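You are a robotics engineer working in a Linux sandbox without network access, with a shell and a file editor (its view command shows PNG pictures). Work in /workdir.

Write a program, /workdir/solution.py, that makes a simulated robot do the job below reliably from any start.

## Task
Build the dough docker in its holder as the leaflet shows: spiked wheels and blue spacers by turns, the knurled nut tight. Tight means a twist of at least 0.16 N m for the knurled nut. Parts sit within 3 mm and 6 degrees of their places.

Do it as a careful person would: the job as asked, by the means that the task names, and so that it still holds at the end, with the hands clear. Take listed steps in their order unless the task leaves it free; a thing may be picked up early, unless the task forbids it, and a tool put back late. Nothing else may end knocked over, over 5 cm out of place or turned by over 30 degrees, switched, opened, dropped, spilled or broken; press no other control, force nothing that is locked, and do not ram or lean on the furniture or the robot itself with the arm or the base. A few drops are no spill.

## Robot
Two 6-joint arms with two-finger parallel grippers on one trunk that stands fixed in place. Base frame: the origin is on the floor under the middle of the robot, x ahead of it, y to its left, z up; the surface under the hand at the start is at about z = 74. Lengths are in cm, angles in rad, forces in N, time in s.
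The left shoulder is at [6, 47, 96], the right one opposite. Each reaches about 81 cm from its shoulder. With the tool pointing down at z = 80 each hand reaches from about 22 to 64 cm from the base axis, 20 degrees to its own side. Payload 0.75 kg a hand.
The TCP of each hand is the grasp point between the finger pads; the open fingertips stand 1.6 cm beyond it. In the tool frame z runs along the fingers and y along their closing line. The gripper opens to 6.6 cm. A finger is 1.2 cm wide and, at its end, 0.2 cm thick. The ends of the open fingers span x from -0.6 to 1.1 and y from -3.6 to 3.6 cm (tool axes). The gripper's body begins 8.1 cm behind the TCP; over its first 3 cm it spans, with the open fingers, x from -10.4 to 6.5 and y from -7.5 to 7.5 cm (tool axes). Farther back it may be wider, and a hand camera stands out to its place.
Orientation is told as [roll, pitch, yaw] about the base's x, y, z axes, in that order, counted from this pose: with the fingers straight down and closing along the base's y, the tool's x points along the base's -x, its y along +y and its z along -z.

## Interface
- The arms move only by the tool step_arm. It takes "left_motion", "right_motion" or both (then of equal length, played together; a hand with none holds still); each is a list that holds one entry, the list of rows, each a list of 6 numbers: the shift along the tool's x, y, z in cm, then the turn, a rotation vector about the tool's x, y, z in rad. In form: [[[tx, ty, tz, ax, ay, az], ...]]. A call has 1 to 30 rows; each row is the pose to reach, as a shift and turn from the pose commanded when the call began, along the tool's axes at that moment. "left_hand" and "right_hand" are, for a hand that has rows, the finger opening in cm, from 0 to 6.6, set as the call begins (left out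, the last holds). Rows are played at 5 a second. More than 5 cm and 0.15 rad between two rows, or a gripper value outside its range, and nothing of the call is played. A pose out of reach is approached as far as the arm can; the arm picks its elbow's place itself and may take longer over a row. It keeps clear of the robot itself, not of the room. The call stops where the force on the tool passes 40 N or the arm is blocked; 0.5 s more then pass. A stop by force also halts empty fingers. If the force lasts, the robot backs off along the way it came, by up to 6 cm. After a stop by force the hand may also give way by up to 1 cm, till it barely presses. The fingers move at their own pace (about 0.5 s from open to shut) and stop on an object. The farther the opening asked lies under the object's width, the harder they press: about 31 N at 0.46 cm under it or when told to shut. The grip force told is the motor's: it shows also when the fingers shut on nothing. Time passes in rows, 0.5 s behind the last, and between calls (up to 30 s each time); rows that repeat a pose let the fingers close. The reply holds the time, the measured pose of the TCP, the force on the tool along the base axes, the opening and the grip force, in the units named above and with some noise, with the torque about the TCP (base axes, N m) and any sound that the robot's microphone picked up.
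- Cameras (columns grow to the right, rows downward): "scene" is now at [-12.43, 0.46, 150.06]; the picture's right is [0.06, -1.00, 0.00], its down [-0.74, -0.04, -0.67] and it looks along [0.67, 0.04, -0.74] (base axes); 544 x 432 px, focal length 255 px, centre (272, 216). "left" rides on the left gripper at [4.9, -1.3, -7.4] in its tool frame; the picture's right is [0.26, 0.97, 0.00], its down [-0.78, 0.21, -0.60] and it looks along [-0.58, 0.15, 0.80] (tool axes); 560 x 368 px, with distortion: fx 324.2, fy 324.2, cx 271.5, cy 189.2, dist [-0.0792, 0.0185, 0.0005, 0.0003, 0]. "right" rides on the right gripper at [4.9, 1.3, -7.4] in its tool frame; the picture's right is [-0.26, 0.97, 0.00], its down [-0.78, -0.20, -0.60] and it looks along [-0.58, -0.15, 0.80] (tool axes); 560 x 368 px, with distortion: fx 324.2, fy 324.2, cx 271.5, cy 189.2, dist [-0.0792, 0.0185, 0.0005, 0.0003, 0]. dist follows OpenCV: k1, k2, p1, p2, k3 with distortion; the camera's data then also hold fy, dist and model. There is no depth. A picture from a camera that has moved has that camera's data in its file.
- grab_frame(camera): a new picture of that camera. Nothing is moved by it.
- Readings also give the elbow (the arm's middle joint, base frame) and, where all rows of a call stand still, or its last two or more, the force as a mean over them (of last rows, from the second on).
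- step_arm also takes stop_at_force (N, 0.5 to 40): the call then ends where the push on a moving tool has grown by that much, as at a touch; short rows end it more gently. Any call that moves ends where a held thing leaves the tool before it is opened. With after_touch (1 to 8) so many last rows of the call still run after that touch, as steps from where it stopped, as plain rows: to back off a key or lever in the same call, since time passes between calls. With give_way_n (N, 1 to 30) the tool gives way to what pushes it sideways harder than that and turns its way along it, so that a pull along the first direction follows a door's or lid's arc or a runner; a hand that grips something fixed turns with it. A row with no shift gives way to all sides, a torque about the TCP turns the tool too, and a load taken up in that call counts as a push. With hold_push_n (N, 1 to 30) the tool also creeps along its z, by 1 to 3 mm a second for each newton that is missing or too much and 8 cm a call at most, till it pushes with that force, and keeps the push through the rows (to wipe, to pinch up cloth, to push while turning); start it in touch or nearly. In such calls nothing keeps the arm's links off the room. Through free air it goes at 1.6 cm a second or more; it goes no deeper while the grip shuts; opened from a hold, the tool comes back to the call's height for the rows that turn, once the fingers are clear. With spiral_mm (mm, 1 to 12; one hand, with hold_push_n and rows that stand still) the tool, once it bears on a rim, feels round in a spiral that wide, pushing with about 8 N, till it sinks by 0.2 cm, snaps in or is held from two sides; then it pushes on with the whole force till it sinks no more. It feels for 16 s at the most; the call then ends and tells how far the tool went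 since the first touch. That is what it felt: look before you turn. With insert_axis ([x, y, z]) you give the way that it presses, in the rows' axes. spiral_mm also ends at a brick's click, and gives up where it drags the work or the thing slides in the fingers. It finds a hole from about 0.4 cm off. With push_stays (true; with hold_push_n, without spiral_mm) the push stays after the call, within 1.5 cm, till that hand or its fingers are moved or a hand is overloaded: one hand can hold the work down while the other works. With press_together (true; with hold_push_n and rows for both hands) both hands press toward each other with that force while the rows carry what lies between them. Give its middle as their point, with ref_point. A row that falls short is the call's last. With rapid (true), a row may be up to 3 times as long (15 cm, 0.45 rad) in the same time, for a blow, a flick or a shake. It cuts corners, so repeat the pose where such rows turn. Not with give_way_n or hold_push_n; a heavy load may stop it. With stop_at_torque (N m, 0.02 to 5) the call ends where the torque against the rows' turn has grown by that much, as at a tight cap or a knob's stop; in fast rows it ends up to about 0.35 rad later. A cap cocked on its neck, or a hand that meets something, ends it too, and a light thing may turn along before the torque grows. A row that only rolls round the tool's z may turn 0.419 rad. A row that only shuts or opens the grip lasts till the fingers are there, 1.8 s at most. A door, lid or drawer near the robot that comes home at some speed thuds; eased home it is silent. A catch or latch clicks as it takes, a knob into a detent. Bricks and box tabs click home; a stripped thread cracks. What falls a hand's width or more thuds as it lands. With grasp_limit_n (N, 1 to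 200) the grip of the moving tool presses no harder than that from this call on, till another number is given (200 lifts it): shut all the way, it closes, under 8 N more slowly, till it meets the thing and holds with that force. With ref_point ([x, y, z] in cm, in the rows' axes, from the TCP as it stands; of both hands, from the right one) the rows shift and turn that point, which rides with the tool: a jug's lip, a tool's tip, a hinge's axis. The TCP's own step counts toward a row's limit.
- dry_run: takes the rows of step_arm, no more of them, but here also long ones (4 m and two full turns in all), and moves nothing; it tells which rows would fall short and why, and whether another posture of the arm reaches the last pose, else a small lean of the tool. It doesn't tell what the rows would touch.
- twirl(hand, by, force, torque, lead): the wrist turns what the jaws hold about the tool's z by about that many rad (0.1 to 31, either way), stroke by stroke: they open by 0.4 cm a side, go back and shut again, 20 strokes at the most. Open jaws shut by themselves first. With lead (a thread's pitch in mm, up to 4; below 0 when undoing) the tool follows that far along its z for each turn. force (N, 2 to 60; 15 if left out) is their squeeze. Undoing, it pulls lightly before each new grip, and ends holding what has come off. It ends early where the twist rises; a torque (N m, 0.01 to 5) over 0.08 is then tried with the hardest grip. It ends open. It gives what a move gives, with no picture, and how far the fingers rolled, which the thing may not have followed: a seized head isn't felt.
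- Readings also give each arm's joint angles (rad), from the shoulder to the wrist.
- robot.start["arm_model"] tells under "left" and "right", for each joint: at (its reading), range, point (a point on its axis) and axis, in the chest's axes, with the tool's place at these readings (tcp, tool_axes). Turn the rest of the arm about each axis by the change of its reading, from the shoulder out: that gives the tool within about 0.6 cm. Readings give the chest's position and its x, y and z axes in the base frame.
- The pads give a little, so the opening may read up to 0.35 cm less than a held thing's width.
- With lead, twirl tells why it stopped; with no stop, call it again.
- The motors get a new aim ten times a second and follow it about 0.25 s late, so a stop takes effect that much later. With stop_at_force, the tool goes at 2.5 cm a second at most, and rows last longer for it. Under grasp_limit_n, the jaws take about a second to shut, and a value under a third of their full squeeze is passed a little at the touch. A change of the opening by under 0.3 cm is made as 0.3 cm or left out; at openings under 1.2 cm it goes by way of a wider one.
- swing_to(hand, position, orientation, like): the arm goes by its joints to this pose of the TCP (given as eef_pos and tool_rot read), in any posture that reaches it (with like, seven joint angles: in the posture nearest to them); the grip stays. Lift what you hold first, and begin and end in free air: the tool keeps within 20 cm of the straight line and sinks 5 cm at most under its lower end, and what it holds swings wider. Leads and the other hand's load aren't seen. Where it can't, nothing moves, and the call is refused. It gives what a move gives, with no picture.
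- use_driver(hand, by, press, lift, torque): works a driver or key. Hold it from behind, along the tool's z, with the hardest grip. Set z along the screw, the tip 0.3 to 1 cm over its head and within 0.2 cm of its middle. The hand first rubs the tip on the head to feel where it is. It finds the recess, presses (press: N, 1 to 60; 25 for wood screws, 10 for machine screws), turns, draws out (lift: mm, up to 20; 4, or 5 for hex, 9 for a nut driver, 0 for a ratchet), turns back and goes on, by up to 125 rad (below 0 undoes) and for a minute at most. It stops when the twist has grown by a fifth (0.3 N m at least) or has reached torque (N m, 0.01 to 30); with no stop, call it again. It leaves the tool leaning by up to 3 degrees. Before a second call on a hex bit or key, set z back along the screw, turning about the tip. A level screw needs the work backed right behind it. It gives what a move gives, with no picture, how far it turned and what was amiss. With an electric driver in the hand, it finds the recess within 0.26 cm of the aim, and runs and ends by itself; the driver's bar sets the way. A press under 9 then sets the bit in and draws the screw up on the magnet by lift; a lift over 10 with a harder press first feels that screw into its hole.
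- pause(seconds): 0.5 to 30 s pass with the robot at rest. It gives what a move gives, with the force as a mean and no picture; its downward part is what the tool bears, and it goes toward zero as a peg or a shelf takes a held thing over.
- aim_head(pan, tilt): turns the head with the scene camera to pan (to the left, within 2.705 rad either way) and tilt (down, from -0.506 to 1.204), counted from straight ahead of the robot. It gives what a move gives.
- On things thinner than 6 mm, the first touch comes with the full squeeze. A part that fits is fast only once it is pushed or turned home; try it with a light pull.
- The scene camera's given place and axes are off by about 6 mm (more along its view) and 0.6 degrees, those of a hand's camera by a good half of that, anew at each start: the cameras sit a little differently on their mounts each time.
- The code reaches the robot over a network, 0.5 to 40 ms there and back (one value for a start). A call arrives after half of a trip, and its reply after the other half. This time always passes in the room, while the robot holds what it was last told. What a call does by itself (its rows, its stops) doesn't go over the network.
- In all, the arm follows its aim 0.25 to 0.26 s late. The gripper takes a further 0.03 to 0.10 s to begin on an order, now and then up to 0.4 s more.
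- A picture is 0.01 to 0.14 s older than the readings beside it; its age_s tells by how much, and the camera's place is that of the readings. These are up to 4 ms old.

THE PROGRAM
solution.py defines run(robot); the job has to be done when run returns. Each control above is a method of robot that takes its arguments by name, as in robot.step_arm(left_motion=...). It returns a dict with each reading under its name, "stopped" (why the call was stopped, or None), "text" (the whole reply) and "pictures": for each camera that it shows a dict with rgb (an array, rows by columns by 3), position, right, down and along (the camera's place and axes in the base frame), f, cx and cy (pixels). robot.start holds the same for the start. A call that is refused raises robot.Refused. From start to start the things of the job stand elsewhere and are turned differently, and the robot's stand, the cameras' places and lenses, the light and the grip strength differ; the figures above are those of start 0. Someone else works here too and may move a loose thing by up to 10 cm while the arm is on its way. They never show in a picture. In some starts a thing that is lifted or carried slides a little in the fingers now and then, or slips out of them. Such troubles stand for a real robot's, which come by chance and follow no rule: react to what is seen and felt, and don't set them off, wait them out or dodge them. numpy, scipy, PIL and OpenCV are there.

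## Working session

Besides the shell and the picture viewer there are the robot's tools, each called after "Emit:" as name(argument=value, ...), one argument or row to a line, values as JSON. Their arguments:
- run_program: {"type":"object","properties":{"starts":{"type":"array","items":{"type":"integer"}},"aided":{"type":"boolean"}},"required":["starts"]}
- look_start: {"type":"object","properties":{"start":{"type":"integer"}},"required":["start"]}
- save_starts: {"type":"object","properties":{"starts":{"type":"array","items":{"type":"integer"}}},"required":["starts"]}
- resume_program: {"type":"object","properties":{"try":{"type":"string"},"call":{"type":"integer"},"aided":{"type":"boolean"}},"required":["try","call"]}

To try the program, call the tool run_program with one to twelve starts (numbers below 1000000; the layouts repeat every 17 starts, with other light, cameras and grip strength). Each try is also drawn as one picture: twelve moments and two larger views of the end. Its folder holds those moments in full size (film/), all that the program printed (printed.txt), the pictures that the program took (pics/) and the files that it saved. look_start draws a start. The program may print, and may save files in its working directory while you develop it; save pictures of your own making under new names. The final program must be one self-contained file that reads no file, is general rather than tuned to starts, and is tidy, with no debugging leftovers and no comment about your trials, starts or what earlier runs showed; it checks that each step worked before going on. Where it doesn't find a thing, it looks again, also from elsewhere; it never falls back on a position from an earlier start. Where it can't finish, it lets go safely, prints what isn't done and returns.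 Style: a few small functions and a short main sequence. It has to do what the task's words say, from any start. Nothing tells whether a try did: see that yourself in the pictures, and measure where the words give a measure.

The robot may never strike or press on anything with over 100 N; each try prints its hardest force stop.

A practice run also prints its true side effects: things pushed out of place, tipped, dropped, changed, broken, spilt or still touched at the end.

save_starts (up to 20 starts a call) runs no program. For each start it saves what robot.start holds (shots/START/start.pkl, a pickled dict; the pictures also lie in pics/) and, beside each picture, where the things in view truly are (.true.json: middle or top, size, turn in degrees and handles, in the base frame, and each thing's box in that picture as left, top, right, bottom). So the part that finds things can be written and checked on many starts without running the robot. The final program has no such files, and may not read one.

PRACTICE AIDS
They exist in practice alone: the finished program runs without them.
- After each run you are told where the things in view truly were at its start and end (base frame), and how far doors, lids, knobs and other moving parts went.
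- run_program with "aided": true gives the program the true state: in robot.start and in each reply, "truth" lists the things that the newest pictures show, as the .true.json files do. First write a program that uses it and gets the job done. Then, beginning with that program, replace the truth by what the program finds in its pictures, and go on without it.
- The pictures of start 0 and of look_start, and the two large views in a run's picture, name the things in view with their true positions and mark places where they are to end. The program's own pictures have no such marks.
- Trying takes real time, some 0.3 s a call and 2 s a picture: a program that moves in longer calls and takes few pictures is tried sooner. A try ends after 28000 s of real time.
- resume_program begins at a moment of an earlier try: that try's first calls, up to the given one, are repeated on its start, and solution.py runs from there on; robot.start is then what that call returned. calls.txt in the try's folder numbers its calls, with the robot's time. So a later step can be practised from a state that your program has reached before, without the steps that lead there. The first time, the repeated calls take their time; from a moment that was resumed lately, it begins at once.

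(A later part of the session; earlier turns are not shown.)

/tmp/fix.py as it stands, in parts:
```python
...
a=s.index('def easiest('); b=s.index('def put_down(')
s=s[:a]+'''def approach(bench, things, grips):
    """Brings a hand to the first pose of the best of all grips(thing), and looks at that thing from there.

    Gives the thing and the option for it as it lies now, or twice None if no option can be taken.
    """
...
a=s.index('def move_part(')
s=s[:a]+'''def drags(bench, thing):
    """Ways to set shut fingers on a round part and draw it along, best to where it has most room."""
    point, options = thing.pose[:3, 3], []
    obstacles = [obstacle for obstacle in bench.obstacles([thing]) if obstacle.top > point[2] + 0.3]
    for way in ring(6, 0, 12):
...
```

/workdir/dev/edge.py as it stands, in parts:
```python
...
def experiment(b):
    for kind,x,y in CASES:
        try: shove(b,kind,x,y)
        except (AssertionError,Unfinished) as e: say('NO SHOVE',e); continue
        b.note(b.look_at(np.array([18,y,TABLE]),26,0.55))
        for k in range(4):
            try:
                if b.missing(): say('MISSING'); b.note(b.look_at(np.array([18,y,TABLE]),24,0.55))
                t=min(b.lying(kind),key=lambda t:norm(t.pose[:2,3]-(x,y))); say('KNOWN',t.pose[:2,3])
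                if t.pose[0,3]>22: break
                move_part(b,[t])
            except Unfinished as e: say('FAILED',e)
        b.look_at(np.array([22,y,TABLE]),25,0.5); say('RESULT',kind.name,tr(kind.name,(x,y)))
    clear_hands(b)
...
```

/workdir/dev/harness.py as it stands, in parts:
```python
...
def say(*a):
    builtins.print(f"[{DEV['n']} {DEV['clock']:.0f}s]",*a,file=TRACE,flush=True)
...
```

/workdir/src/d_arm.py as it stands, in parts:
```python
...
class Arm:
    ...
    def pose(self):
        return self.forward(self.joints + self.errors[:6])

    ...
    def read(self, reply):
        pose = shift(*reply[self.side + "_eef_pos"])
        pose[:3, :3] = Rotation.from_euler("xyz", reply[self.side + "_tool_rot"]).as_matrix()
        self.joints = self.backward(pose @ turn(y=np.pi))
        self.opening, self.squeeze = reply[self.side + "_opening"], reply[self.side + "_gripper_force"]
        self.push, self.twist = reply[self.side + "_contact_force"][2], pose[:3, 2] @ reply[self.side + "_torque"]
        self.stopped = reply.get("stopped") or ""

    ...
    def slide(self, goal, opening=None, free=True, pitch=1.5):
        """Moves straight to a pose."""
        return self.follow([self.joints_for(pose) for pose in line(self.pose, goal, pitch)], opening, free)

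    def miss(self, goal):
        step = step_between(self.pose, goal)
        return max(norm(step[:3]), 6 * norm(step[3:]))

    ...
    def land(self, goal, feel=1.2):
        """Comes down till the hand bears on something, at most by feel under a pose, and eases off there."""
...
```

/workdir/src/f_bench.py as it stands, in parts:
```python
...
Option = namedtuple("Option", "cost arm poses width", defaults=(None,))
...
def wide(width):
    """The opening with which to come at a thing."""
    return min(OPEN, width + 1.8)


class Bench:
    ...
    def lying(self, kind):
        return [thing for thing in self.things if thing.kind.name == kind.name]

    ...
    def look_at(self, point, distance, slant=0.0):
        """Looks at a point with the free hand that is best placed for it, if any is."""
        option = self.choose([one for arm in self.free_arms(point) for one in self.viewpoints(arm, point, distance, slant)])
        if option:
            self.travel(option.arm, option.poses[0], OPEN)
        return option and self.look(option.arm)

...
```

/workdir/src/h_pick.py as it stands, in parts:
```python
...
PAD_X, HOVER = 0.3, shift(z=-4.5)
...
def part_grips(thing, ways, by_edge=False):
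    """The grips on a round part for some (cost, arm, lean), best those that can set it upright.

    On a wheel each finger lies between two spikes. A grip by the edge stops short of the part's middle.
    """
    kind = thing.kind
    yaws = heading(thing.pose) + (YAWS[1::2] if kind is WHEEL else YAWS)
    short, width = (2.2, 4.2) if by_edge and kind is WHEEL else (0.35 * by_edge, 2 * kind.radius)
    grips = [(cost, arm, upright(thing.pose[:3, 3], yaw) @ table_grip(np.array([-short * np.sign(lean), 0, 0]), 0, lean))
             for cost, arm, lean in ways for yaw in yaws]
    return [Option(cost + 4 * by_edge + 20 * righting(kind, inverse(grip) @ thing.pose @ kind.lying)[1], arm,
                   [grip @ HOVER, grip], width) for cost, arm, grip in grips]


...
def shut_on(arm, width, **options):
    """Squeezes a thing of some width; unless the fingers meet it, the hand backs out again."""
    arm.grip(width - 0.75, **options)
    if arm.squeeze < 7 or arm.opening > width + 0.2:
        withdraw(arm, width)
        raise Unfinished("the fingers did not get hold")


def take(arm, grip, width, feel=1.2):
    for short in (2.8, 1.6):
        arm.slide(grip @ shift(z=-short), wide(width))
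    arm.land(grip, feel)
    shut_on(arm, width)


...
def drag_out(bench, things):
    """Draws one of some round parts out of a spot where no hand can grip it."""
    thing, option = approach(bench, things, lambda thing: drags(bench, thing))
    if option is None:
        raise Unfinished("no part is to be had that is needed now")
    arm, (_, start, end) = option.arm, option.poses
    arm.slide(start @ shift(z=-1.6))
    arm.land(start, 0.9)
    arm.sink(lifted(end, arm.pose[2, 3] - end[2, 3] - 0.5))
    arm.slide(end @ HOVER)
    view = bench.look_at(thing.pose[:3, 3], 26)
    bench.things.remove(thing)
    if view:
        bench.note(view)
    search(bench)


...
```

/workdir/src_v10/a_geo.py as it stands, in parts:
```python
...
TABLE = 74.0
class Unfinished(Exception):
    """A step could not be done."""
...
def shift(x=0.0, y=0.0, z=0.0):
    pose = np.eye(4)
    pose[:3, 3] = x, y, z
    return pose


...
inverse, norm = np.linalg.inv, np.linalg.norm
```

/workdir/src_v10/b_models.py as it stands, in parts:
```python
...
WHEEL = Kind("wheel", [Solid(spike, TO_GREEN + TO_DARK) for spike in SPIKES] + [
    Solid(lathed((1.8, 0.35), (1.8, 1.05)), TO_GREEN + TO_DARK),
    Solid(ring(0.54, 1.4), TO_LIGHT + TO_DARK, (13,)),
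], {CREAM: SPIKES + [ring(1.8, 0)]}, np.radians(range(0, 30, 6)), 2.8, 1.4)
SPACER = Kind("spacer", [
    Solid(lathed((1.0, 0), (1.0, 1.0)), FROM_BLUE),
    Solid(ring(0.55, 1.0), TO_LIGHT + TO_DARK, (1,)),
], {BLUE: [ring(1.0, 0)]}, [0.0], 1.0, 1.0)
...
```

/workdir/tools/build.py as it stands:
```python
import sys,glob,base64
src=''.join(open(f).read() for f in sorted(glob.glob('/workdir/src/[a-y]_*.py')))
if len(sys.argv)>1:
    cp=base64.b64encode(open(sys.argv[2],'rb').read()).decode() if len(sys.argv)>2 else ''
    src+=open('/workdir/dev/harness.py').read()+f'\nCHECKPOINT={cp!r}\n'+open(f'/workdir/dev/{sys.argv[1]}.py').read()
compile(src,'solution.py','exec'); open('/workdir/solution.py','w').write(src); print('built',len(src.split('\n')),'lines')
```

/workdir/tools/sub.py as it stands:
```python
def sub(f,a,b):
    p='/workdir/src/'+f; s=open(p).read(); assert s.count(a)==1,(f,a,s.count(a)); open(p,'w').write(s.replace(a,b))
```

```bash
cd /workdir; python3 - <<'EOF'
exec(open('/workdir/tools/sub.py').read())
sub('h_pick.py','''def take(arm, grip, width, feel=1.2):
    for short in (2.8, 1.6):
        arm.slide(grip @ shift(z=-short), wide(width))
    arm.land(grip, feel)
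    shut_on(arm, width)
''','''def go_in(arm, grip, opening, feel):
    """Goes along the fingers till they bear on something at a pose; held off from there, the hand backs out again."""
    for short in (2.8, 1.6):
        arm.slide(grip @ shift(z=-short), opening)
    arm.land(grip, feel)
    if norm((arm.pose - grip)[:2, 3]) > 0.6:
        arm.slide(arm.pose @ HOVER)
        raise Unfinished(f"the {arm.side} hand was held off")


def take(arm, grip, width, feel=1.2):
    go_in(arm, grip, wide(width), feel)
    shut_on(arm, width)
''')
sub('h_pick.py','''    arm.slide(start @ shift(z=-1.6))
    arm.land(start, 0.9)
''','''    go_in(arm, start, 0, 0.9)
''')
sub('h_pick.py',"Option(cost + 4 * by_edge + 20","Option(cost + 0.3 * by_edge + 1.5 * short + 20")
s=open('dev/edge.py').read()
s=s.replace("except Unfinished as e: say('FAILED',e)","except Unfinished as e: say('FAILED',e); b.shunned+=[a.joints for a in b.arms if a.miss(a.rest)>5]")
s=s.replace("        b.look_at(np.array([22,y,TABLE]),25,0.5);","        b.shunned=[]; b.look_at(np.array([22,y,TABLE]),25,0.5);")
s=s.replace("t=min(b.lying(kind),key=lambda t:norm(t.pose[:2,3]-(x,y))); say('KNOWN',t.pose[:2,3])\n                if t.pose[0,3]>22: break","t=min(b.lying(kind),key=lambda t:t.pose[0,3]+0.2*abs(t.pose[1,3]-y)); say('KNOWN',t.pose[:2,3])\n                if t.pose[0,3]>21.5: break")
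import re
s=re.sub(r"CASES=.*","CASES=[(SPACER,18.9,-9),(SPACER,18.7,12),(SPACER,19.2,28),(WHEEL,17.6,-15),(SPACER,19.0,-22)]",s)
open('dev/edge.py','w').write(s)
EOF
sed -n 1,80p src/h_pick.py | tail -62; python3 tools/build.py edge runs/054_start1005/cp_28.bin
```

```text
    lean = np.clip(np.arctan2(x, -z), min(FAR_LEANS), max(LEANS))
    return lean, np.arccos(min(1, x * np.sin(lean) - z * np.cos(lean)))


def part_grips(thing, ways, by_edge=False):
    """The grips on a round part for some (cost, arm, lean), best those that can set it upright.

    On a wheel each finger lies between two spikes. A grip by the edge stops short of the part's middle.
    """
    kind = thing.kind
    yaws = heading(thing.pose) + (YAWS[1::2] if kind is WHEEL else YAWS)
    short, width = (2.2, 4.2) if by_edge and kind is WHEEL else (0.35 * by_edge, 2 * kind.radius)
    grips = [(cost, arm, upright(thing.pose[:3, 3], yaw) @ table_grip(np.array([-short * np.sign(lean), 0, 0]), 0, lean))
             for cost, arm, lean in ways for yaw in yaws]
    return [Option(cost + 0.3 * by_edge + 1.5 * short + 20 * righting(kind, inverse(grip) @ thing.pose @ kind.lying)[1], arm,
                   [grip @ HOVER, grip], width) for cost, arm, grip in grips]


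def withdraw(arm, width):
    """Lets go and backs out along the fingers."""
    arm.let_go(wide(width))
    arm.slide(arm.pose @ HOVER)


def shut_on(arm, width, **options):
    """Squeezes a thing of some width; unless the fingers meet it, the hand backs out again."""
    arm.grip(width - 0.75, **options)
    if arm.squeeze < 7 or arm.opening > width + 0.2:
        withdraw(arm, width)
        raise Unfinished("the fingers did not get hold")


def go_in(arm, grip, opening, feel):
    """Goes along the fingers till they bear on something at a pose; held off from there, the hand backs out again."""
    for short in (2.8, 1.6):
        arm.slide(grip @ shift(z=-short), opening)
    arm.land(grip, feel)
    if norm((arm.pose - grip)[:2, 3]) > 0.6:
        arm.slide(arm.pose @ HOVER)
        raise Unfinished(f"the {arm.side} hand was held off")


def take(arm, grip, width, feel=1.2):
    go_in(arm, grip, wide(width), feel)
    shut_on(arm, width)


def refit(view, thing):
    """Fits a thing as it was known to lie, else in every other way and leaning; tells whether that succeeded."""
    kinds = RESTS[thing.kind.name]
    alike = [(kind, thing.pose, 0.005) for kind in kinds if kind.height == thing.kind.height]
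    others = [(kind, thing.pose @ turn(z=yaw), 0.1) for kind in kinds if kind.radius for yaw in kind.turns]
    for guesses in (alike, others):
        fits = [(view.seek(kind.solids, pose, [0.6, 0.6, 0.2, tilt, tilt, 0.1], 1.0, (8, 5, 3, 2)), kind)
                for kind, pose, tilt in guesses]
        if good := [(fit.support / kind.least, kind, fit.pose) for fit, kind in fits if fit.support > kind.least]:
            _, thing.kind, thing.pose = max(good, key=lambda entry: entry[0])
            return True
    return False


def measure(bench, arm, thing):
built 1967 lines
```

Emit:
resume_program(
  try="054_start1005",
  call=28,
  aided=true,
)

```text
start 1005: the program ran to its end; ended at 325 s after 179 calls; force stops 0; side effects: none; picture: runs/063_start1005/film.png
truly, at the start (base frame, cm): docker holder middle [38.0, 1.0, 79.4], turned -90.0 degrees; docker frame middle [38.9, -25.7, 75.3], turned -72.0 degrees; spiked wheel middle [22.1, 18.2, 74.7], turned -170.0 degrees; wheel spacer middle [28.5, 18.0, 74.5], turned -95.0 degrees; spiked wheel middle [22.9, 39.4, 74.7], turned 151.0 degrees; wheel spacer middle [26.4, 10.2, 74.5], turned -72.0 degrees; spiked wheel middle [35.4, 20.7, 74.7], turned 63.0 degrees; wheel spacer middle [24.6, -0.4, 74.5], turned 15.0 degrees; spiked wheel middle [53.1, 35.1, 74.7], turned -101.0 degrees; wheel spacer middle [23.5, 4.6, 74.5], turned -17.0 degrees; spiked wheel middle [48.3, 15.5, 74.7], turned -60.0 degrees; leaflet middle [66.0, 4.4, 87.3], turned -98.0 degrees
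truly, at the end (base frame, cm): docker holder middle [38.0, 1.0, 79.4], turned -90.0 degrees; docker frame middle [38.9, -25.7, 75.3], turned -72.0 degrees; spiked wheel middle [22.1, 18.2, 74.7], turned -170.0 degrees; wheel spacer middle [28.9, 27.6, 74.5], turned -83.0 degrees; spiked wheel middle [22.9, 39.4, 74.7], turned 151.0 degrees; wheel spacer middle [29.4, -14.0, 74.5], turned -18.0 degrees; spiked wheel middle [35.4, 20.7, 74.7], turned 63.0 degrees; wheel spacer middle [17.4, 11.9, 74.5], turned -39.0 degrees; spiked wheel middle [53.1, 35.1, 74.7], turned -101.0 degrees; wheel spacer middle [29.4, -22.7, 74.5], turned 40.0 degrees; spiked wheel middle [48.3, 15.5, 74.7], turned -60.0 degrees
setbacks 0
```

```bash
cd /workdir; cut -c1-200 runs/063_start1005/trace.txt
```

```text
[31 70s]   measure right lean -0.59 spacer 0 {2: 1.0, 14: 0.74} [27.25 10.38 74.2 ] moved 0.0 true ([26.4, 10.2, 74.5], -72.0, 0)
[37 77s]   land [0.09 0.04 0.02] [0.8, 2.0, -1.1] [(1.31, 2.2), (0.2, 1.3), (0.03, 1.9), (0.02, 5.9)]
[38 78s]   shut_on 2.0 1.89 25.7
[45 89s]   land [-0.09 -0.09 -0.05] [0.5, 0.3, -1.2] [(0.33, 1.0), (0.01, 3.6), (0.0, 6.1), (-0.01, 9.4)]
[52 99s]   settle True [ 0.   -0.05  0.08]
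[54 100s] SHOVED spacer ([19.5, -10.3, 74.5], 11.0, 0)
[56 102s] KNOWN [ 20.26 -10.24]
[58 104s]   measure right lean -0.28 spacer 0 {2: 1.0} [ 20.06 -10.14  73.92] moved 0.0 true ([19.5, -10.3, 74.5], 11.0, 0)
[64 111s]   land [-0.01 -0.02  0.05] [2.2, 2.8, -1.3] [(1.34, 0.3), (0.27, 0.7), (0.06, 0.8), (0.0, 6.2)]
[65 113s]   shut_on 2.0 1.84 26.0
[73 123s]   land [-0.07 -0.1  -0.17] [0.9, 0.4, -1.4] [(0.47, 1.9), (0.16, 1.5), (-0.04, 4.4), (-0.04, 10.2)]
[75 126s]   put_down [ 30.05 -14.07]
[75 126s] KNOWN [24.    4.94]
[77 128s] RESULT spacer ([24.6, -0.4, 74.5], 15.0, 0)
[80 136s]   measure left lean -0.59 spacer 0 {2: 1.0, 14: 0.34} [25.61 -0.46 74.28] moved 0.0 true ([24.6, -0.4, 74.5], 15.0, 0)
[85 142s]   land [ 0.08 -0.08  0.28] [2.2, -2.2, -1.8] [(1.94, 0.2), (0.95, 1.3), (0.13, 2.0), (0.04, 0.8)]
[86 143s]   shut_on 2.0 1.89 26.6
[92 152s]   land [-0.08 -0.04  0.5 ] [1.8, -2.8, -1.2] [(4.42, -1.5), (0.11, 1.4), (-0.06, 4.3), (-0.06, 9.0)]
[101 164s]   settle True [-0.05  0.   -0.04]
[103 166s] SHOVED spacer ([17.4, 11.9, 74.5], -39.0, 0)
[105 167s] KNOWN [18.12 11.93]
[107 170s]   measure left lean -0.89 spacer 0 {2: 0.88, 14: 0.33} [18.16 11.95 74.19] moved 0.0 true ([17.4, 11.9, 74.5], -39.0, 0)
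[107 170s] FAILED no part is to be had that is needed now
[107 170s] KNOWN [18.16 11.95]
[107 170s] FAILED no part is to be had that is needed now
[107 170s] KNOWN [18.16 11.95]
[107 170s] FAILED no part is to be had that is needed now
[107 170s] KNOWN [18.16 11.95]
[107 170s] FAILED no part is to be had that is needed now
[109 180s] RESULT spacer ([17.4, 11.9, 74.5], -39.0, 0)
[111 182s]   measure left lean -0.59 spacer 0 {2: 1.0, 14: 0.85} [29.34 18.05 74.13] moved 0.0 true ([28.5, 18.0, 74.5], -95.0, 0)
[117 189s]   land [-0.26 -0.02  0.05] [-2.4, 0.6, 0.1] [(1.47, 0.3), (0.26, 0.4), (0.0, 3.6), (-0.01, 7.3)]
[118 192s]   shut_on 2.0 1.77 26.3
[124 199s]   land [ 0.03 -0.02  0.09] [-0.2, -0.1, -2.0] [(5.15, -0.9), (0.34, 0.4), (0.04, 1.8), (-0.01, 9.4)]
[132 210s]   settle True [ 0.02  0.02 -0.03]
[134 211s] SHOVED spacer ([18.0, 27.9, 74.5], -113.0, 0)
[136 213s] KNOWN [18.82 27.94]
[138 215s]   measure left lean -0.59 spacer 0 {2: 0.86, 14: 0.26} [18.73 27.98 73.99] moved 0.0 true ([18.0, 27.9, 74.5], -113.0, 0)
[144 223s]   land [ 0.05 -0.03  0.09] [0.5, 1.2, 2.5] [(1.0, 0.9), (0.18, 1.6), (0.0, 7.8), (-0.01, 13.5)]
[145 224s]   shut_on 2.0 1.77 26.1
[150 232s]   land [-0.04 -0.08  0.64] [2.4, -0.2, -0.2] [(-0.7, -1.2), (4.2, -3.3), (4.5, 1.3), (0.0, 9.1)]
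[152 235s]   put_down [29.58 27.85]
[152 235s] KNOWN [17.97 11.7 ]
[154 237s]   measure left lean -0.74 spacer 0 {2: 0.73, 14: 0.27} [18.06 11.92 74.13] moved 0.0 true ([17.4, 11.9, 74.5], -39.0, 0)
[154 237s] FAILED no part is to be had that is needed now
[154 237s] KNOWN [18.06 11.92]
[154 237s] FAILED no part is to be had that is needed now
[154 237s] KNOWN [18.06 11.92]
[154 237s] FAILED no part is to be had that is needed now
[156 246s] RESULT spacer ([28.9, 27.6, 74.5], -83.0, 0)
[156 246s] NO SHOVE 
[159 256s]   measure right lean -0.58 spacer 0 {2: 1.0, 14: 0.75} [24.28  4.78 74.18] moved 0.0 true ([23.5, 4.6, 74.5], -17.0, 0)
[166 264s]   land [ 0.02  0.03 -0.02] [1.0, 0.9, 1.2] [(0.29, 1.1), (0.01, 1.7), (-0.02, 3.5), (-0.02, 7.6)]
[167 265s]   shut_on 2.0 1.9 25.5
[175 277s]   land [-0.15 -0.06 -0.1 ] [0.0, -0.7, -0.8] [(0.57, 1.9), (0.26, 1.3), (-0.03, 4.2), (-0.05, 9.6)]
[182 287s]   settle True [-0.02 -0.05 -0.  ]
[184 288s] SHOVED spacer ([19.6, -23.3, 74.5], 53.0, 0)
[186 290s] KNOWN [ 20.36 -23.13]
[188 292s]   measure right lean -0.29 spacer 0 {2: 0.99} [ 20.12 -23.14  73.9 ] moved 0.0 true ([19.6, -23.3, 74.5], 53.0, 0)
[194 300s]   land [-0.   -0.09 -0.02] [0.9, 0.1, 2.6] [(1.43, 1.0), (0.27, 1.2), (0.03, 0.7), (-0.01, 13.4)]
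[195 301s]   shut_on 2.0 1.79 26.2
[202 310s]   land [-0.06  0.19 -0.29] [0.0, 0.9, 0.2] [(0.63, 1.6), (0.26, 0.2), (0.01, 3.2), (0.01, 7.9)]
[204 314s]   put_down [ 29.91 -22.75]
[204 314s] KNOWN [17.84 12.43]
[204 314s] FAILED no part is to be had that is needed now
[204 314s] KNOWN [17.84 12.43]
[204 314s] FAILED no part is to be had that is needed now
[204 314s] KNOWN [17.84 12.43]
[204 314s] FAILED no part is to be had that is needed now
[206 321s] RESULT spacer ([29.4, -22.7, 74.5], 40.0, 0)
[207 325s] end; real 276 cpu 36
```

```bash
cd /workdir; cp -r src src_v11; sed -n 1,200p tools/mock.py | cut -c1-200
```

```text
import sys,traceback
exec(open('/workdir/tools/lib.py').read())
np.set_printoptions(precision=1,suppress=True)
LEAF={0:(76.3,11),1:(57.3,8),2:(54.7,4),3:(66.5,-7),4:(73.7,8),5:(54.2,-7),6:(72.2,-10),7:(61.7,0),8:(50,-1),9:(68.2,3),10:(58,-12),11:(66,5),12:(64.7,0),13:(51.5,11),14:(58.2,-5),15:(66.5,-12),16:(68
EXTRA={2:[(SPACER,(28.5,18)),(SPACER,(26.4,10.2)),(SPACER,(24.6,-.4)),(SPACER,(23.5,4.6)),(NUT,(18.8,-4.6))],8:[(SPACER,p) for p in ((34.1,-14),(30.1,-8.5),(31.6,-1.2),(25.3,-10.6))]+[(NUT,(21.6,-30.7
class World:
    class Refused(Exception): pass
    def __init__(s,n,seed=0):
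        s.start=start(n); s.rng=rng=np.random.default_rng(seed*100+n); s.things=[]; s.t=0; s.calls=0; s.pics=0; s.on=[]; s.turned=0; s.notes=[]
        s.leaf=Obstacle(shift(LEAF[n][0]+10,LEAF[n][1]),(10,21),0,100)
        for t in things(n):
            c=np.r_[t['centre'][:2],TABLE]; y=np.radians(t['yaw']); k=t['name'].split()[-1]
            if k=='holder': s.holder=Thing(HOLDER,upright(c,y))
            elif k=='frame': s.things.append(Thing(LYING_FRAMES[int(rng.integers(2)) if seed else 0],upright(c,y)))
            elif k!='leaflet': s.things.append(Thing(dict(wheel=WHEEL,spacer=SPACER,nut=NUT)[k],upright(c,y)))
        for k,p in EXTRA.get(n,[]):
            t=Thing(k,upright((*p,TABLE)))
            if not overlaps(t,s.things,0.7): s.things.append(t)
        def okay(t): 
            rest=[o for o in s.things+[s.holder] if o is not t]; P=apply(t.pose,np.vstack([q.corners for q in t.kind.solids]))
            return not overlaps(t,rest,1.5) and not any(overlaps(o,[t],1.5) for o in rest) and P[:,0].min()>18.5 and gap(s.leaf,P).min()>1 and abs(P[:,1]).max()<52
        for kind,cnt in ((SPACER,4),(NUT,1)):
            while sum(t.kind is kind for t in s.things)<cnt:
                t=Thing(kind,upright((s.holder.pose[0,3]-rng.uniform(10,22),s.holder.pose[1,3]+rng.uniform(-18,12),TABLE)))
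                if okay(t): s.things.append(t)
        if seed:
            for t in [s.holder]+list(rng.choice(s.things,2)):
                old=t.pose
                for _ in range(200):
                    t.pose=shift(*rng.uniform(-7,7,2))@old@turn(z=rng.normal(0,.15))
                    if okay(t): break
                else: t.pose=old
        s.state={k:v for k,v in s.start.items() if k!='pictures'}; s.cmd={}; s.at={}; s.held={'left':None,'right':None}
        s.arm={a:Arm(s,a,np.zeros(12)) for a in ('left','right')}
        for a in s.arm: s.cmd[a]=s.arm[a].aim; s.at[a]=s.cmd[a]; s.state[a+'_torque']=[0,0,0]; s.state[a+'_gripper_force']=0
    def reply(s,**k):
        for a,p in s.at.items():
            s.state[a+'_eef_pos']=p[:3,3]; s.state[a+'_tool_rot']=Rotation.from_matrix((p@turn(y=np.pi))[:3,:3]).as_euler('xyz')
        s.calls+=1; return dict(s.state,**dict(dict(stopped=None,text=''),**k))
    def aim_head(s,**k): return s.reply()
    def dry_run(s,**k): return dict(text='')
    def hand(s,a,o):
        p=s.at[a]; pad=apply(p,(.3,0,.8)); h=s.held[a]
        s.state[a+'_gripper_force']=0
        if not any(abs(o-w+.75)<.01 for w in (1,2,2.6,2.7,3.6,5.6)):
            s.state[a+'_opening']=o; s.held[a]=None
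            if h and h[0] is not s.holder and not s.held['left' if a=='right' else 'right']:
                t=h[0]; seat=s.holder.pose@SEAT
                if norm(t.pose[:2,3]-seat[:2,3])<.5:
                    if t not in s.on: s.on.append(t)
                    if t in s.things: s.things.remove(t)
                elif t.kind.radius: assert t.pose[2,3]<TABLE+.5,'dropped'; s.notes.append('moved '+t.kind.name)
                else:
                    s.notes.append('frame put down'); t.kind=max(LYING_FRAMES,key=lambda K:(t.pose@inverse(K.lying))[2,2]); t.pose=t.pose@inverse(t.kind.lying)
        elif not h:
            s.state[a+'_opening']=o
            for t in s.things+[s.holder]+[x for x in s.on if x.kind is NUT]:
                if t.kind is HOLDER: c=[(apply(t.pose@SOCKET,(0,0,1.8)),3.6)]
                elif t.kind.radius: c=[(apply(t.pose,(0,0,.7)),2*t.kind.radius)]
                else:
                    F=t.pose if t.kind is FRAME else t.pose@t.kind.lying; c=[(apply(F,(9.9,0,HANDLE_Z)),2.6),(apply(F,(0,0,-2.5)),1.)]
                for q,w in c:
                    if norm(q-pad)<1.1:
                        if t.kind.name=="frame" and t.kind is not FRAME: t.pose=t.pose@t.kind.lying; t.kind=FRAME
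                        s.held[a]=(t,inverse(p)@t.pose); s.state[a+'_opening']=w-.12; s.state[a+'_gripper_force']=30
    def step_arm(s,**k):
        a='left' if 'left_motion' in k else 'right'; rows=k[a+'_motion'][0]; base=s.cmd[a]; arm=s.arm[a]; assert 1<=len(rows)<=30
        if a+'_hand' in k: assert 0<=k[a+'_hand']<=6.6; s.hand(a,k[a+'_hand'])
        s.t+=len(rows)/5+.5; out={}
        if 'spiral_mm' in k:
            t=s.held[a][0]; rows=[step_between(base,lifted(base,(s.holder.pose@SEAT)[2,3]-.55-t.pose[2,3]))]; out=dict(stopped='measured one'); base=s.cmd[a]=s.at[a]
        for r in rows:
            p=base@moved(r); d=step_between(s.cmd[a],p); roll=norm(d[:5])<1e-6
            if norm(d[:3])>5 or norm(d[3:])>(.419 if roll else .15): raise s.Refused(f'row too long {d}')
            if not arm.reaches(p,-.02): s.notes.append('REACH '+caller()); s.cmd[a]=s.at[a]; return s.reply(text='out of reach')
            h=s.held[a]; s.cmd[a]=p; q=arm.backward(p); fr=arm.friction(q)*('spiral_mm' not in k); arm.joints=np.clip(arm.joints,q-fr,q+fr); p=s.at[a]=arm.forward(arm.joints); arm.opening=s.state[a+'_
            if h and h[0] is s.holder:
                way=(p@h[1]@SOCKET-s.holder.pose@SOCKET)[:3,3]*(1,1,0); way=way*max(0,1-2/(norm(way)+1e-9)); s.holder.pose=trail(s.holder.pose,way,20)[-1].pose
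                s.pulled=getattr(s,'pulled',0)+norm(way)
                for t in s.things:
                    if overlaps(t,[s.holder],-.1): s.notes.append('PUSHED '+t.kind.name)
            elif h and h[0] in s.on:
                s.turned+=d[5]; s.state[a+'_torque']=[0,0,.3 if s.turned>38 else .05]
                if s.turned>38 and 'stop_at_torque' in k: s.cmd[a]=p; return s.reply(stopped='torque; measured one')
            elif h: h[0].pose=p@h[1]
            B=arm.balls(arm.joints); held=[x[0] for x in s.held.values() if x]; pad=apply(p,(0,0,1))
            O=[('leaf',s.leaf),('slab',ROBOT_BASE),('table',Obstacle(np.eye(4),(200,200),0,TABLE-.3))]+[('holder',o) for o in footprint(s.holder)[2*int(norm(pad-apply(s.holder.pose@SOCKET,(0,0,2)))<5)
            if s.on: O+=[('axle',Obstacle(s.holder.pose@SOCKET,(0,0),.4,91.2))]*int(norm(pad-(s.holder.pose@SEAT)[:3,3])>6)
            for name,o in O:
                b_=gap(o,B[:,:3])+(.25*(B[:,2]-TABLE) if name=='leaf' else 0); u=B[:,2]-o.top; g=(np.hypot(np.maximum(b_,0),np.maximum(u,0))+np.minimum(np.maximum(b_,u),0)-B[:,3]).min()
                if g<-.2: s.notes.append(f'HIT {name} {caller()}')
            oa=s.arm['left' if a=='right' else 'right']; C=oa.balls(oa.joints)
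            if (norm(B[:,None,:3]-C[:,:3],axis=2)-C[:,3]-B[:,None,3]).min()<0: s.notes.append('HIT arm '+caller())
        return s.reply(**out)
def caller(): return '>'.join(f.name for f in traceback.extract_stack() if f.name not in ('<module>','caller','step_arm','play','follow','attempt','run','one','<listcomp>'))
class Oracle:
    def __init__(s,w,pose): s.w,s.pose=w,pose; w.pics+=1
    def hide(s,*a): pass
    def fit(s,solids,guess,*a): return Fit(guess,0.,None)
    def sees(s,p):
        q=apply(inverse(s.pose),p); return q[2]>0 and abs(q[0]/q[2])<.85 and abs(q[1]/q[2])<.57
    def seek(s,solids,guess,*a):
        c=[t for t in s.w.things+s.w.on+[s.w.holder] if t.kind.solids is solids]
        if not c: return Fit(guess,0.,None)
        t=min(c,key=lambda t:norm(t.pose[:3,3]-guess[:3,3]))
        p=t.pose
        if t.kind is FRAME and t in s.w.on: p=s.w.holder.pose@SEAT
        if t.kind is NUT and t in s.w.on: p=shift(*t.pose[:3,3])
        return Fit(p,float(norm(p[:3,3]-guess[:3,3])<2 and s.sees(apply(p,(0,0,-12) if t.kind is FRAME else (-7.5,0,2) if t.kind is HOLDER else (0,0,0)))),None)
Arm.look=lambda s:Oracle(s.robot,s.camera(s.joints,s.errors))
Bench.learn_mount=lambda s,a:True
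def head_view(b):
    for a in b.arms: b.park(a)
    return Oracle(b.robot,camera_pose(b.robot.start['pictures']['scene']))
def find_leaflet(b,v): b.room=np.clip(gap(b.robot.leaf,GRID),-50,50); b.bare[:]=(GRID[...,0]>20)&(abs(GRID[...,1])<56)
Bench.find_holder=lambda s,v,sp:Fit(s.robot.holder.pose,1.,None)
def lfh(s,a,v): s.holder=Thing(HOLDER,s.robot.holder.pose); return True
Bench.learn_from_holder=lfh
Bench.learn_from_head=lambda s,v,p:lfh(s,0,0)
def note(s,v): s.things=[Thing(t.kind,t.pose) for t in s.robot.things if t.kind is not FRAME and not any(h and h[0] is t for h in s.robot.held.values())]
def note2(s,v): note(s,v); s.seen|=norm(GRID-v.pose[:2,3],axis=2)<25
Bench.note=note2
def find_tip(views,guess,reach):
    w=views[0].w; tip=(w.holder.pose@SEAT if w.on else [t for t in w.things if t.kind is FRAME][0].pose)[:3,3]; return tip,float(all(v.sees(tip) for v in views))
Arm.land=lambda s,g,feel=0:s.sink(g)
def tops_stack(b,k):
    h=b.stack_top
    v=b.look_at(apply(b.seat,(0,0,h)),15-h,.3); return v.sees(apply(b.seat,(0,0,h)))
def sight_frame(b,a):
    v=a.look(); w=b.robot; seat=w.holder.pose@SEAT
    if not v.sees(apply(seat,(0,0,-14.6))): raise Unfinished('socket not in view')
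    return inverse(a.pose)@w.held[a.side][0].pose,seat
_U=Unfinished.__init__
def one(n,seed):
    w=World(n,seed); h0=w.holder.pose; t=time.time(); run(w)
    print(f'== {n}/{seed} on {len(w.on)} t {w.t:.0f} calls {w.calls} pics {w.pics} cpu {time.time()-t:.0f} pulled {getattr(w,"pulled",0):.0f} socket {(h0@SOCKET)[:2,3]}->{(w.holder.pose@SOCKET)[:2,3]}
if __name__=='__main__':
    for a in sys.argv[1:]:
        n,_,seed=a.partition('/'); one(int(n),int(seed or 0))
```

```bash
cd /workdir; sed -i 's/for w in (1,2,2.6,2.7,3.6,5.6))/for w in (1,2,2.6,2.7,3.6,4.2,5.6))/; s/elif t.kind.radius: c=\[(apply(t.pose,(0,0,.7)),2\*t.kind.radius)\]/elif t.kind.radius: c=[(apply(t.pose,(0,0,.7)),2*t.kind.radius)] if abs(o-3.45)>.01 else [(pad,4.2)]*int(t.kind is WHEEL and abs(norm(apply(t.pose,(0,0,.7))-pad)-2.2)<.7)/' tools/mock.py; (OMP_NUM_THREADS=1 python3 tools/mock.py 0 1 2 3 4 5 6 7 8 > /tmp/m1.txt 2>&1 &) ; OMP_NUM_THREADS=1 timeout 560 python3 tools/mock.py 9 10 11 12 13 14 15 16 > /tmp/m2.txt 2>&1; sleep 15; cut -c1-260 /tmp/m1.txt /tmp/m2.txt
```

```text
The dough docker is built and its nut is tight.
== 0/0 on 11 t 513 calls 292 pics 71 cpu 19 pulled 13 socket [61.7 11.6]->[49.7 15.6] yaw -112->-78 {}
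The dough docker is built and its nut is tight.
== 1/0 on 11 t 566 calls 308 pics 72 cpu 23 pulled 16 socket [ 40.2 -12. ]->[36.2  3. ] yaw 100->94 {'moved wheel': 1}
The dough docker is built and its nut is tight.
== 2/0 on 11 t 454 calls 267 pics 65 cpu 6 pulled 0 socket [38.   8.5]->[38.   8.5] yaw -90->-90 {}
The dough docker is built and its nut is tight.
== 3/0 on 11 t 568 calls 325 pics 74 cpu 37 pulled 14 socket [51.8 -2.6]->[40.8  6.4] yaw -76->-57 {'moved spacer': 2, 'moved wheel': 1}
The dough docker is built and its nut is tight.
== 4/0 on 11 t 552 calls 305 pics 72 cpu 27 pulled 13 socket [58.4  9.4]->[45.4 11.4] yaw -104->-67 {'moved spacer': 1}
The dough docker is built and its nut is tight.
== 5/0 on 11 t 535 calls 292 pics 69 cpu 20 pulled 8 socket [46.7  1. ]->[44.7  9. ] yaw -94->-88 {'moved wheel': 1}
The dough docker is built and its nut is tight.
== 6/0 on 11 t 625 calls 341 pics 77 cpu 40 pulled 19 socket [60.8  1.5]->[42.1  6.8] yaw -100->-54 {'moved spacer': 3}
The dough docker is built and its nut is tight.
== 7/0 on 11 t 475 calls 267 pics 65 cpu 6 pulled 0 socket [44.8  6.6]->[44.8  6.6] yaw -94->-94 {}
The dough docker is built and its nut is tight.
== 8/0 on 11 t 553 calls 304 pics 70 cpu 29 pulled 8 socket [42.8 -2.8]->[36.8  3.2] yaw -93->-78 {'moved spacer': 2}
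The dough docker is built and its nut is tight.
== 9/0 on 11 t 510 calls 283 pics 68 cpu 13 pulled 4 socket [43.9  3.5]->[41.9  7.5] yaw -2->-13 {}
The dough docker is built and its nut is tight.
== 10/0 on 11 t 644 calls 346 pics 77 cpu 32 pulled 23 socket [ 45.2 -16.8]->[32.1  1.2] yaw 71->7 {'moved spacer': 1, 'moved wheel': 2}
The dough docker is built and its nut is tight.
== 11/0 on 11 t 576 calls 307 pics 74 cpu 23 pulled 21 socket [54.1 -8. ]->[44.5 10.7] yaw 112->105 {}
The dough docker is built and its nut is tight.
== 12/0 on 11 t 566 calls 325 pics 74 cpu 40 pulled 12 socket [51.4  1. ]->[40.4  6. ] yaw -90->-63 {'moved spacer': 2, 'moved wheel': 1}
The dough docker is built and its nut is tight.
== 13/0 on 11 t 536 calls 303 pics 70 cpu 26 pulled 7 socket [38.4 -7.4]->[34.4 -1.4] yaw 91->78 {'moved wheel': 2}
The dough docker is built and its nut is tight.
== 14/0 on 11 t 626 calls 333 pics 76 cpu 26 pulled 19 socket [ 45.3 -16.7]->[33.7 -2.1] yaw 105->76 {'moved wheel': 2}
The dough docker is built and its nut is tight.
== 15/0 on 11 t 624 calls 341 pics 75 cpu 37 pulled 17 socket [53.4 -4.6]->[40.4  6.4] yaw -150->-104 {'moved nut': 1, 'moved spacer': 2, 'moved wheel': 1}
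The dough docker is built and its nut is tight.
== 16/0 on 11 t 578 calls 317 pics 73 cpu 34 pulled 11 socket [48.4 -2.9]->[40.4  5.1] yaw -77->-64 {'moved spacer': 1, 'moved wheel': 1}
```

```bash
cd /workdir; cat dev/all.py; python3 tools/build.py all
```

```text
def experiment(b): steps(b)
built 1942 lines
```

Emit:
run_program(
  starts=[222,223,209,217,218,214,239,240],
  aided=true,
)

```text
start 222: the program ran to its end; ended at 805 s after 503 calls; force stops 0; side effects: none; picture: runs/064_start222/film.png
truly, at the start (base frame, cm): docker holder middle [38.9, -4.6, 79.4], turned 100.0 degrees; docker frame middle [34.9, -36.1, 75.3], turned -81.0 degrees; spiked wheel middle [22.4, 12.4, 74.7], turned -29.0 degrees; spiked wheel middle [22.5, 23.7, 74.7], turned 83.0 degrees; spiked wheel middle [35.1, 15.6, 74.7], turned 93.0 degrees; spiked wheel middle [44.0, 35.1, 74.7], turned 46.0 degrees; spiked wheel middle [44.9, 17.5, 74.7], turned 101.0 degrees; knurled nut middle [24.8, -20.4, 74.7], turned -111.0 degrees; leaflet middle [68.6, 8.0, 87.3], turned -97.0 degrees
truly, at the end (base frame, cm): docker holder middle [35.7, 9.1, 79.4], turned 101.0 degrees; docker frame middle [35.5, 10.4, 83.2], turned 101.0 degrees; spiked wheel middle [37.2, 1.6, 88.8], turned 45.0 degrees; spiked wheel middle [37.2, 1.6, 86.4], turned 165.0 degrees; spiked wheel middle [37.2, 1.6, 81.7], turned 165.0 degrees; spiked wheel middle [37.2, 1.6, 79.3], turned -71.0 degrees; spiked wheel middle [37.2, 1.6, 84.0], turned 106.0 degrees; knurled nut middle [37.2, 1.7, 90.5], turned 149.0 degrees
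setbacks 1

start 223: the program ran to its end; ended at 653 s after 473 calls; force stops 0; side effects: none; picture: runs/064_start223/film.png
truly, at the start (base frame, cm): docker holder middle [38.0, 1.0, 79.4], turned -90.0 degrees; docker frame middle [38.9, -25.7, 75.3], turned -72.0 degrees; spiked wheel middle [22.1, 18.2, 74.7], turned -170.0 degrees; spiked wheel middle [22.9, 39.4, 74.7], turned 151.0 degrees; spiked wheel middle [35.4, 20.7, 74.7], turned 63.0 degrees; wheel spacer middle [24.6, -0.4, 74.5], turned 15.0 degrees; spiked wheel middle [53.1, 35.1, 74.7], turned -101.0 degrees; wheel spacer middle [23.5, 4.6, 74.5], turned -17.0 degrees; spiked wheel middle [48.3, 15.5, 74.7], turned -60.0 degrees; leaflet middle [66.0, 4.4, 87.3], turned -98.0 degrees
truly, at the end (base frame, cm): docker holder middle [38.0, 1.0, 79.4], turned -90.0 degrees; docker frame middle [38.0, -0.4, 83.2], turned -91.0 degrees; spiked wheel middle [38.1, 8.5, 86.4], turned -121.0 degrees; spiked wheel middle [38.1, 8.5, 88.8], turned -136.0 degrees; spiked wheel middle [38.1, 8.5, 84.0], turned 89.0 degrees; spiked wheel middle [38.1, 8.5, 81.7], turned -120.0 degrees; spiked wheel middle [38.1, 8.5, 79.3], turned -60.0 degrees; knurled nut middle [38.1, 8.5, 90.5], turned 88.0 degrees
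setbacks 0

start 209: the program ran to its end; ended at 786 s after 503 calls; force stops 0; side effects: none; picture: runs/064_start209/film.png
truly, at the start (base frame, cm): docker holder middle [46.2, -6.5, 79.4], turned -94.0 degrees; docker frame middle [34.9, -34.2, 75.3], turned -77.0 degrees; spiked wheel middle [28.6, 10.9, 74.7], turned 150.0 degrees; spiked wheel middle [29.4, 25.1, 74.7], turned -179.0 degrees; wheel spacer middle [36.8, 5.7, 74.5], turned -6.0 degrees; spiked wheel middle [39.9, 12.9, 74.7], turned -126.0 degrees; spiked wheel middle [34.3, 37.4, 74.7], turned 162.0 degrees; wheel spacer middle [37.3, -14.1, 74.5], turned -16.0 degrees; spiked wheel middle [47.4, 23.8, 74.7], turned 103.0 degrees; knurled nut middle [36.4, -1.4, 74.7], turned 136.0 degrees; leaflet middle [66.4, -7.1, 87.3], turned -99.0 degrees
truly, at the end (base frame, cm): docker holder middle [45.4, 4.3, 79.4], turned -99.0 degrees; docker frame middle [45.2, 2.9, 83.2], turned -100.0 degrees; spiked wheel middle [46.7, 11.7, 86.4], turned -167.0 degrees; spiked wheel middle [46.7, 11.7, 81.7], turned 103.0 degrees; spiked wheel middle [46.7, 11.7, 79.3], turned -101.0 degrees; spiked wheel middle [46.7, 11.7, 88.8], turned -122.0 degrees; spiked wheel middle [46.7, 11.7, 84.0], turned 118.0 degrees; knurled nut middle [46.7, 11.7, 90.5], turned 168.0 degrees
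setbacks 0

start 217: the program ran to its end; ended at 797 s after 511 calls; force stops 0; side effects: none; picture: runs/064_start217/film.png
truly, at the start (base frame, cm): docker holder middle [38.3, 0.1, 79.4], turned 91.0 degrees; docker frame middle [39.3, -29.7, 75.3], turned -96.0 degrees; spiked wheel middle [28.3, 18.6, 74.7], turned -91.0 degrees; wheel spacer middle [25.8, 12.4, 74.5], turned 88.0 degrees; spiked wheel middle [23.9, 31.8, 74.7], turned 72.0 degrees; wheel spacer middle [25.0, 2.9, 74.5], turned -176.0 degrees; spiked wheel middle [36.0, 17.7, 74.7], turned -18.0 degrees; spiked wheel middle [40.7, 32.5, 74.7], turned 88.0 degrees; wheel spacer middle [29.4, -14.0, 74.5], turned -58.0 degrees; spiked wheel middle [45.1, 20.0, 74.7], turned -44.0 degrees; leaflet middle [61.8, 11.0, 87.3], turned -88.0 degrees
truly, at the end (base frame, cm): docker holder middle [35.1, 5.7, 79.4], turned 78.0 degrees; docker frame middle [35.4, 7.1, 83.2], turned 77.0 degrees; spiked wheel middle [33.4, -1.6, 84.0], turned -31.0 degrees; spiked wheel middle [33.5, -1.6, 81.7], turned 165.0 degrees; spiked wheel middle [33.4, -1.6, 86.4], turned -73.0 degrees; spiked wheel middle [33.4, -1.6, 79.3], turned 14.0 degrees; spiked wheel middle [33.4, -1.6, 88.8], turned -46.0 degrees; knurled nut middle [33.4, -1.6, 90.5], turned -22.0 degrees
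setbacks 2

start 218: the program ran to its end; ended at 783 s after 513 calls; force stops 0; side effects: none; picture: runs/064_start218/film.png
truly, at the start (base frame, cm): docker holder middle [43.4, -9.5, 79.4], turned 105.0 degrees; docker frame middle [30.7, -39.1, 75.3], turned -125.0 degrees; spiked wheel middle [28.5, 13.3, 74.7], turned -71.0 degrees; wheel spacer middle [31.5, -3.5, 74.5], turned -138.0 degrees; spiked wheel middle [31.5, 31.4, 74.7], turned -19.0 degrees; wheel spacer middle [23.1, 1.0, 74.5], turned 173.0 degrees; spiked wheel middle [37.5, 11.7, 74.7], turned 12.0 degrees; wheel spacer middle [31.2, -17.4, 74.5], turned -65.0 degrees; spiked wheel middle [44.9, 32.2, 74.7], turned 98.0 degrees; wheel spacer middle [32.1, -12.7, 74.5], turned 19.0 degrees; spiked wheel middle [50.8, 16.7, 74.7], turned 148.0 degrees; knurled nut middle [24.8, -16.9, 74.7], turned 100.0 degrees; leaflet middle [70.0, -5.1, 87.3], turned -93.0 degrees
truly, at the end (base frame, cm): docker holder middle [36.5, 11.4, 79.4], turned 99.0 degrees; docker frame middle [36.3, 12.8, 83.2], turned 99.0 degrees; spiked wheel middle [37.7, 3.9, 88.8], turned -76.0 degrees; spiked wheel middle [37.7, 3.9, 81.7], turned 45.0 degrees; spiked wheel middle [37.7, 3.9, 79.3], turned -30.0 degrees; spiked wheel middle [37.7, 3.9, 86.4], turned -30.0 degrees; spiked wheel middle [37.7, 4.0, 84.0], turned 135.0 degrees; knurled nut middle [37.7, 4.0, 90.5], turned -6.0 degrees
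setbacks 0

start 214: the program ran to its end; ended at 832 s after 547 calls; force stops 0; side effects: none; picture: runs/064_start214/film.png
truly, at the start (base frame, cm): docker holder middle [47.6, -9.7, 79.4], turned 71.0 degrees; docker frame middle [40.6, -38.4, 75.3], turned -90.0 degrees; spiked wheel middle [25.3, 13.8, 74.7], turned -105.0 degrees; spiked wheel middle [34.6, 23.4, 74.7], turned -113.0 degrees; wheel spacer middle [34.1, -9.5, 74.5], turned -86.0 degrees; spiked wheel middle [39.6, 12.9, 74.7], turned -141.0 degrees; wheel spacer middle [35.7, -21.2, 74.5], turned -123.0 degrees; spiked wheel middle [45.0, 26.6, 74.7], turned 120.0 degrees; spiked wheel middle [53.1, 13.0, 74.7], turned -168.0 degrees; knurled nut middle [24.2, -30.7, 74.7], turned -90.0 degrees
truly, at the end (base frame, cm): docker holder middle [38.9, 4.1, 79.4], turned -4.0 degrees; docker frame middle [40.4, 4.0, 83.2], turned -5.0 degrees; spiked wheel middle [31.5, 4.8, 88.8], turned -91.0 degrees; spiked wheel middle [31.5, 4.8, 84.1], turned -167.0 degrees; spiked wheel middle [31.5, 4.7, 81.7], turned 103.0 degrees; spiked wheel middle [31.5, 4.8, 86.4], turned 74.0 degrees; spiked wheel middle [31.4, 4.7, 79.3], turned 163.0 degrees; knurled nut middle [31.5, 4.8, 90.5], turned 147.0 degrees
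setbacks 0

start 239: the program ran to its end; ended at 857 s after 587 calls; force stops 0; side effects: none; picture: runs/064_start239/film.png
truly, at the start (base frame, cm): docker holder middle [38.9, -4.6, 79.4], turned 100.0 degrees; docker frame middle [34.9, -36.1, 75.3], turned -81.0 degrees; spiked wheel middle [22.4, 12.4, 74.7], turned -29.0 degrees; spiked wheel middle [22.5, 23.7, 74.7], turned 83.0 degrees; wheel spacer middle [27.7, 5.2, 74.5], turned -3.0 degrees; spiked wheel middle [35.1, 15.6, 74.7], turned 93.0 degrees; spiked wheel middle [44.0, 35.1, 74.7], turned 46.0 degrees; wheel spacer middle [27.0, -14.2, 74.5], turned -119.0 degrees; spiked wheel middle [44.9, 17.5, 74.7], turned 101.0 degrees; knurled nut middle [24.8, -20.4, 74.7], turned -111.0 degrees
truly, at the end (base frame, cm): docker holder middle [35.2, 9.0, 79.4], turned 104.0 degrees; docker frame middle [34.9, 10.4, 83.2], turned 104.0 degrees; spiked wheel middle [37.0, 1.7, 88.8], turned 30.0 degrees; spiked wheel middle [37.0, 1.7, 86.4], turned 137.0 degrees; spiked wheel middle [37.0, 1.7, 84.0], turned 165.0 degrees; spiked wheel middle [37.0, 1.7, 81.7], turned 45.0 degrees; spiked wheel middle [37.0, 1.7, 79.3], turned 103.0 degrees; knurled nut middle [37.0, 1.7, 90.5], turned 137.0 degrees
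setbacks 0

start 240: the program ran to its end; ended at 783 s after 561 calls; force stops 0; side effects: none; picture: runs/064_start240/film.png
truly, at the start (base frame, cm): docker holder middle [38.0, 1.0, 79.4], turned -90.0 degrees; docker frame middle [38.9, -25.8, 75.3], turned -72.0 degrees; spiked wheel middle [22.2, 18.2, 74.7], turned -170.0 degrees; spiked wheel middle [22.9, 39.4, 74.7], turned 151.0 degrees; spiked wheel middle [35.4, 20.7, 74.7], turned 63.0 degrees; spiked wheel middle [53.1, 35.1, 74.7], turned -101.0 degrees; spiked wheel middle [48.3, 15.5, 74.7], turned -60.0 degrees; leaflet middle [66.0, 4.4, 87.3], turned -98.0 degrees
truly, at the end (base frame, cm): docker holder middle [38.0, 1.0, 79.4], turned -90.0 degrees; docker frame middle [38.0, -0.4, 83.2], turned -90.0 degrees; spiked wheel middle [38.0, 8.6, 86.4], turned -106.0 degrees; spiked wheel middle [38.0, 8.6, 88.8], turned -137.0 degrees; spiked wheel middle [38.0, 8.6, 81.7], turned 74.0 degrees; spiked wheel middle [38.0, 8.5, 84.0], turned -122.0 degrees; spiked wheel middle [38.0, 8.6, 79.3], turned -46.0 degrees; knurled nut middle [38.0, 8.5, 90.5], turned -50.0 degrees
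setbacks 2
```

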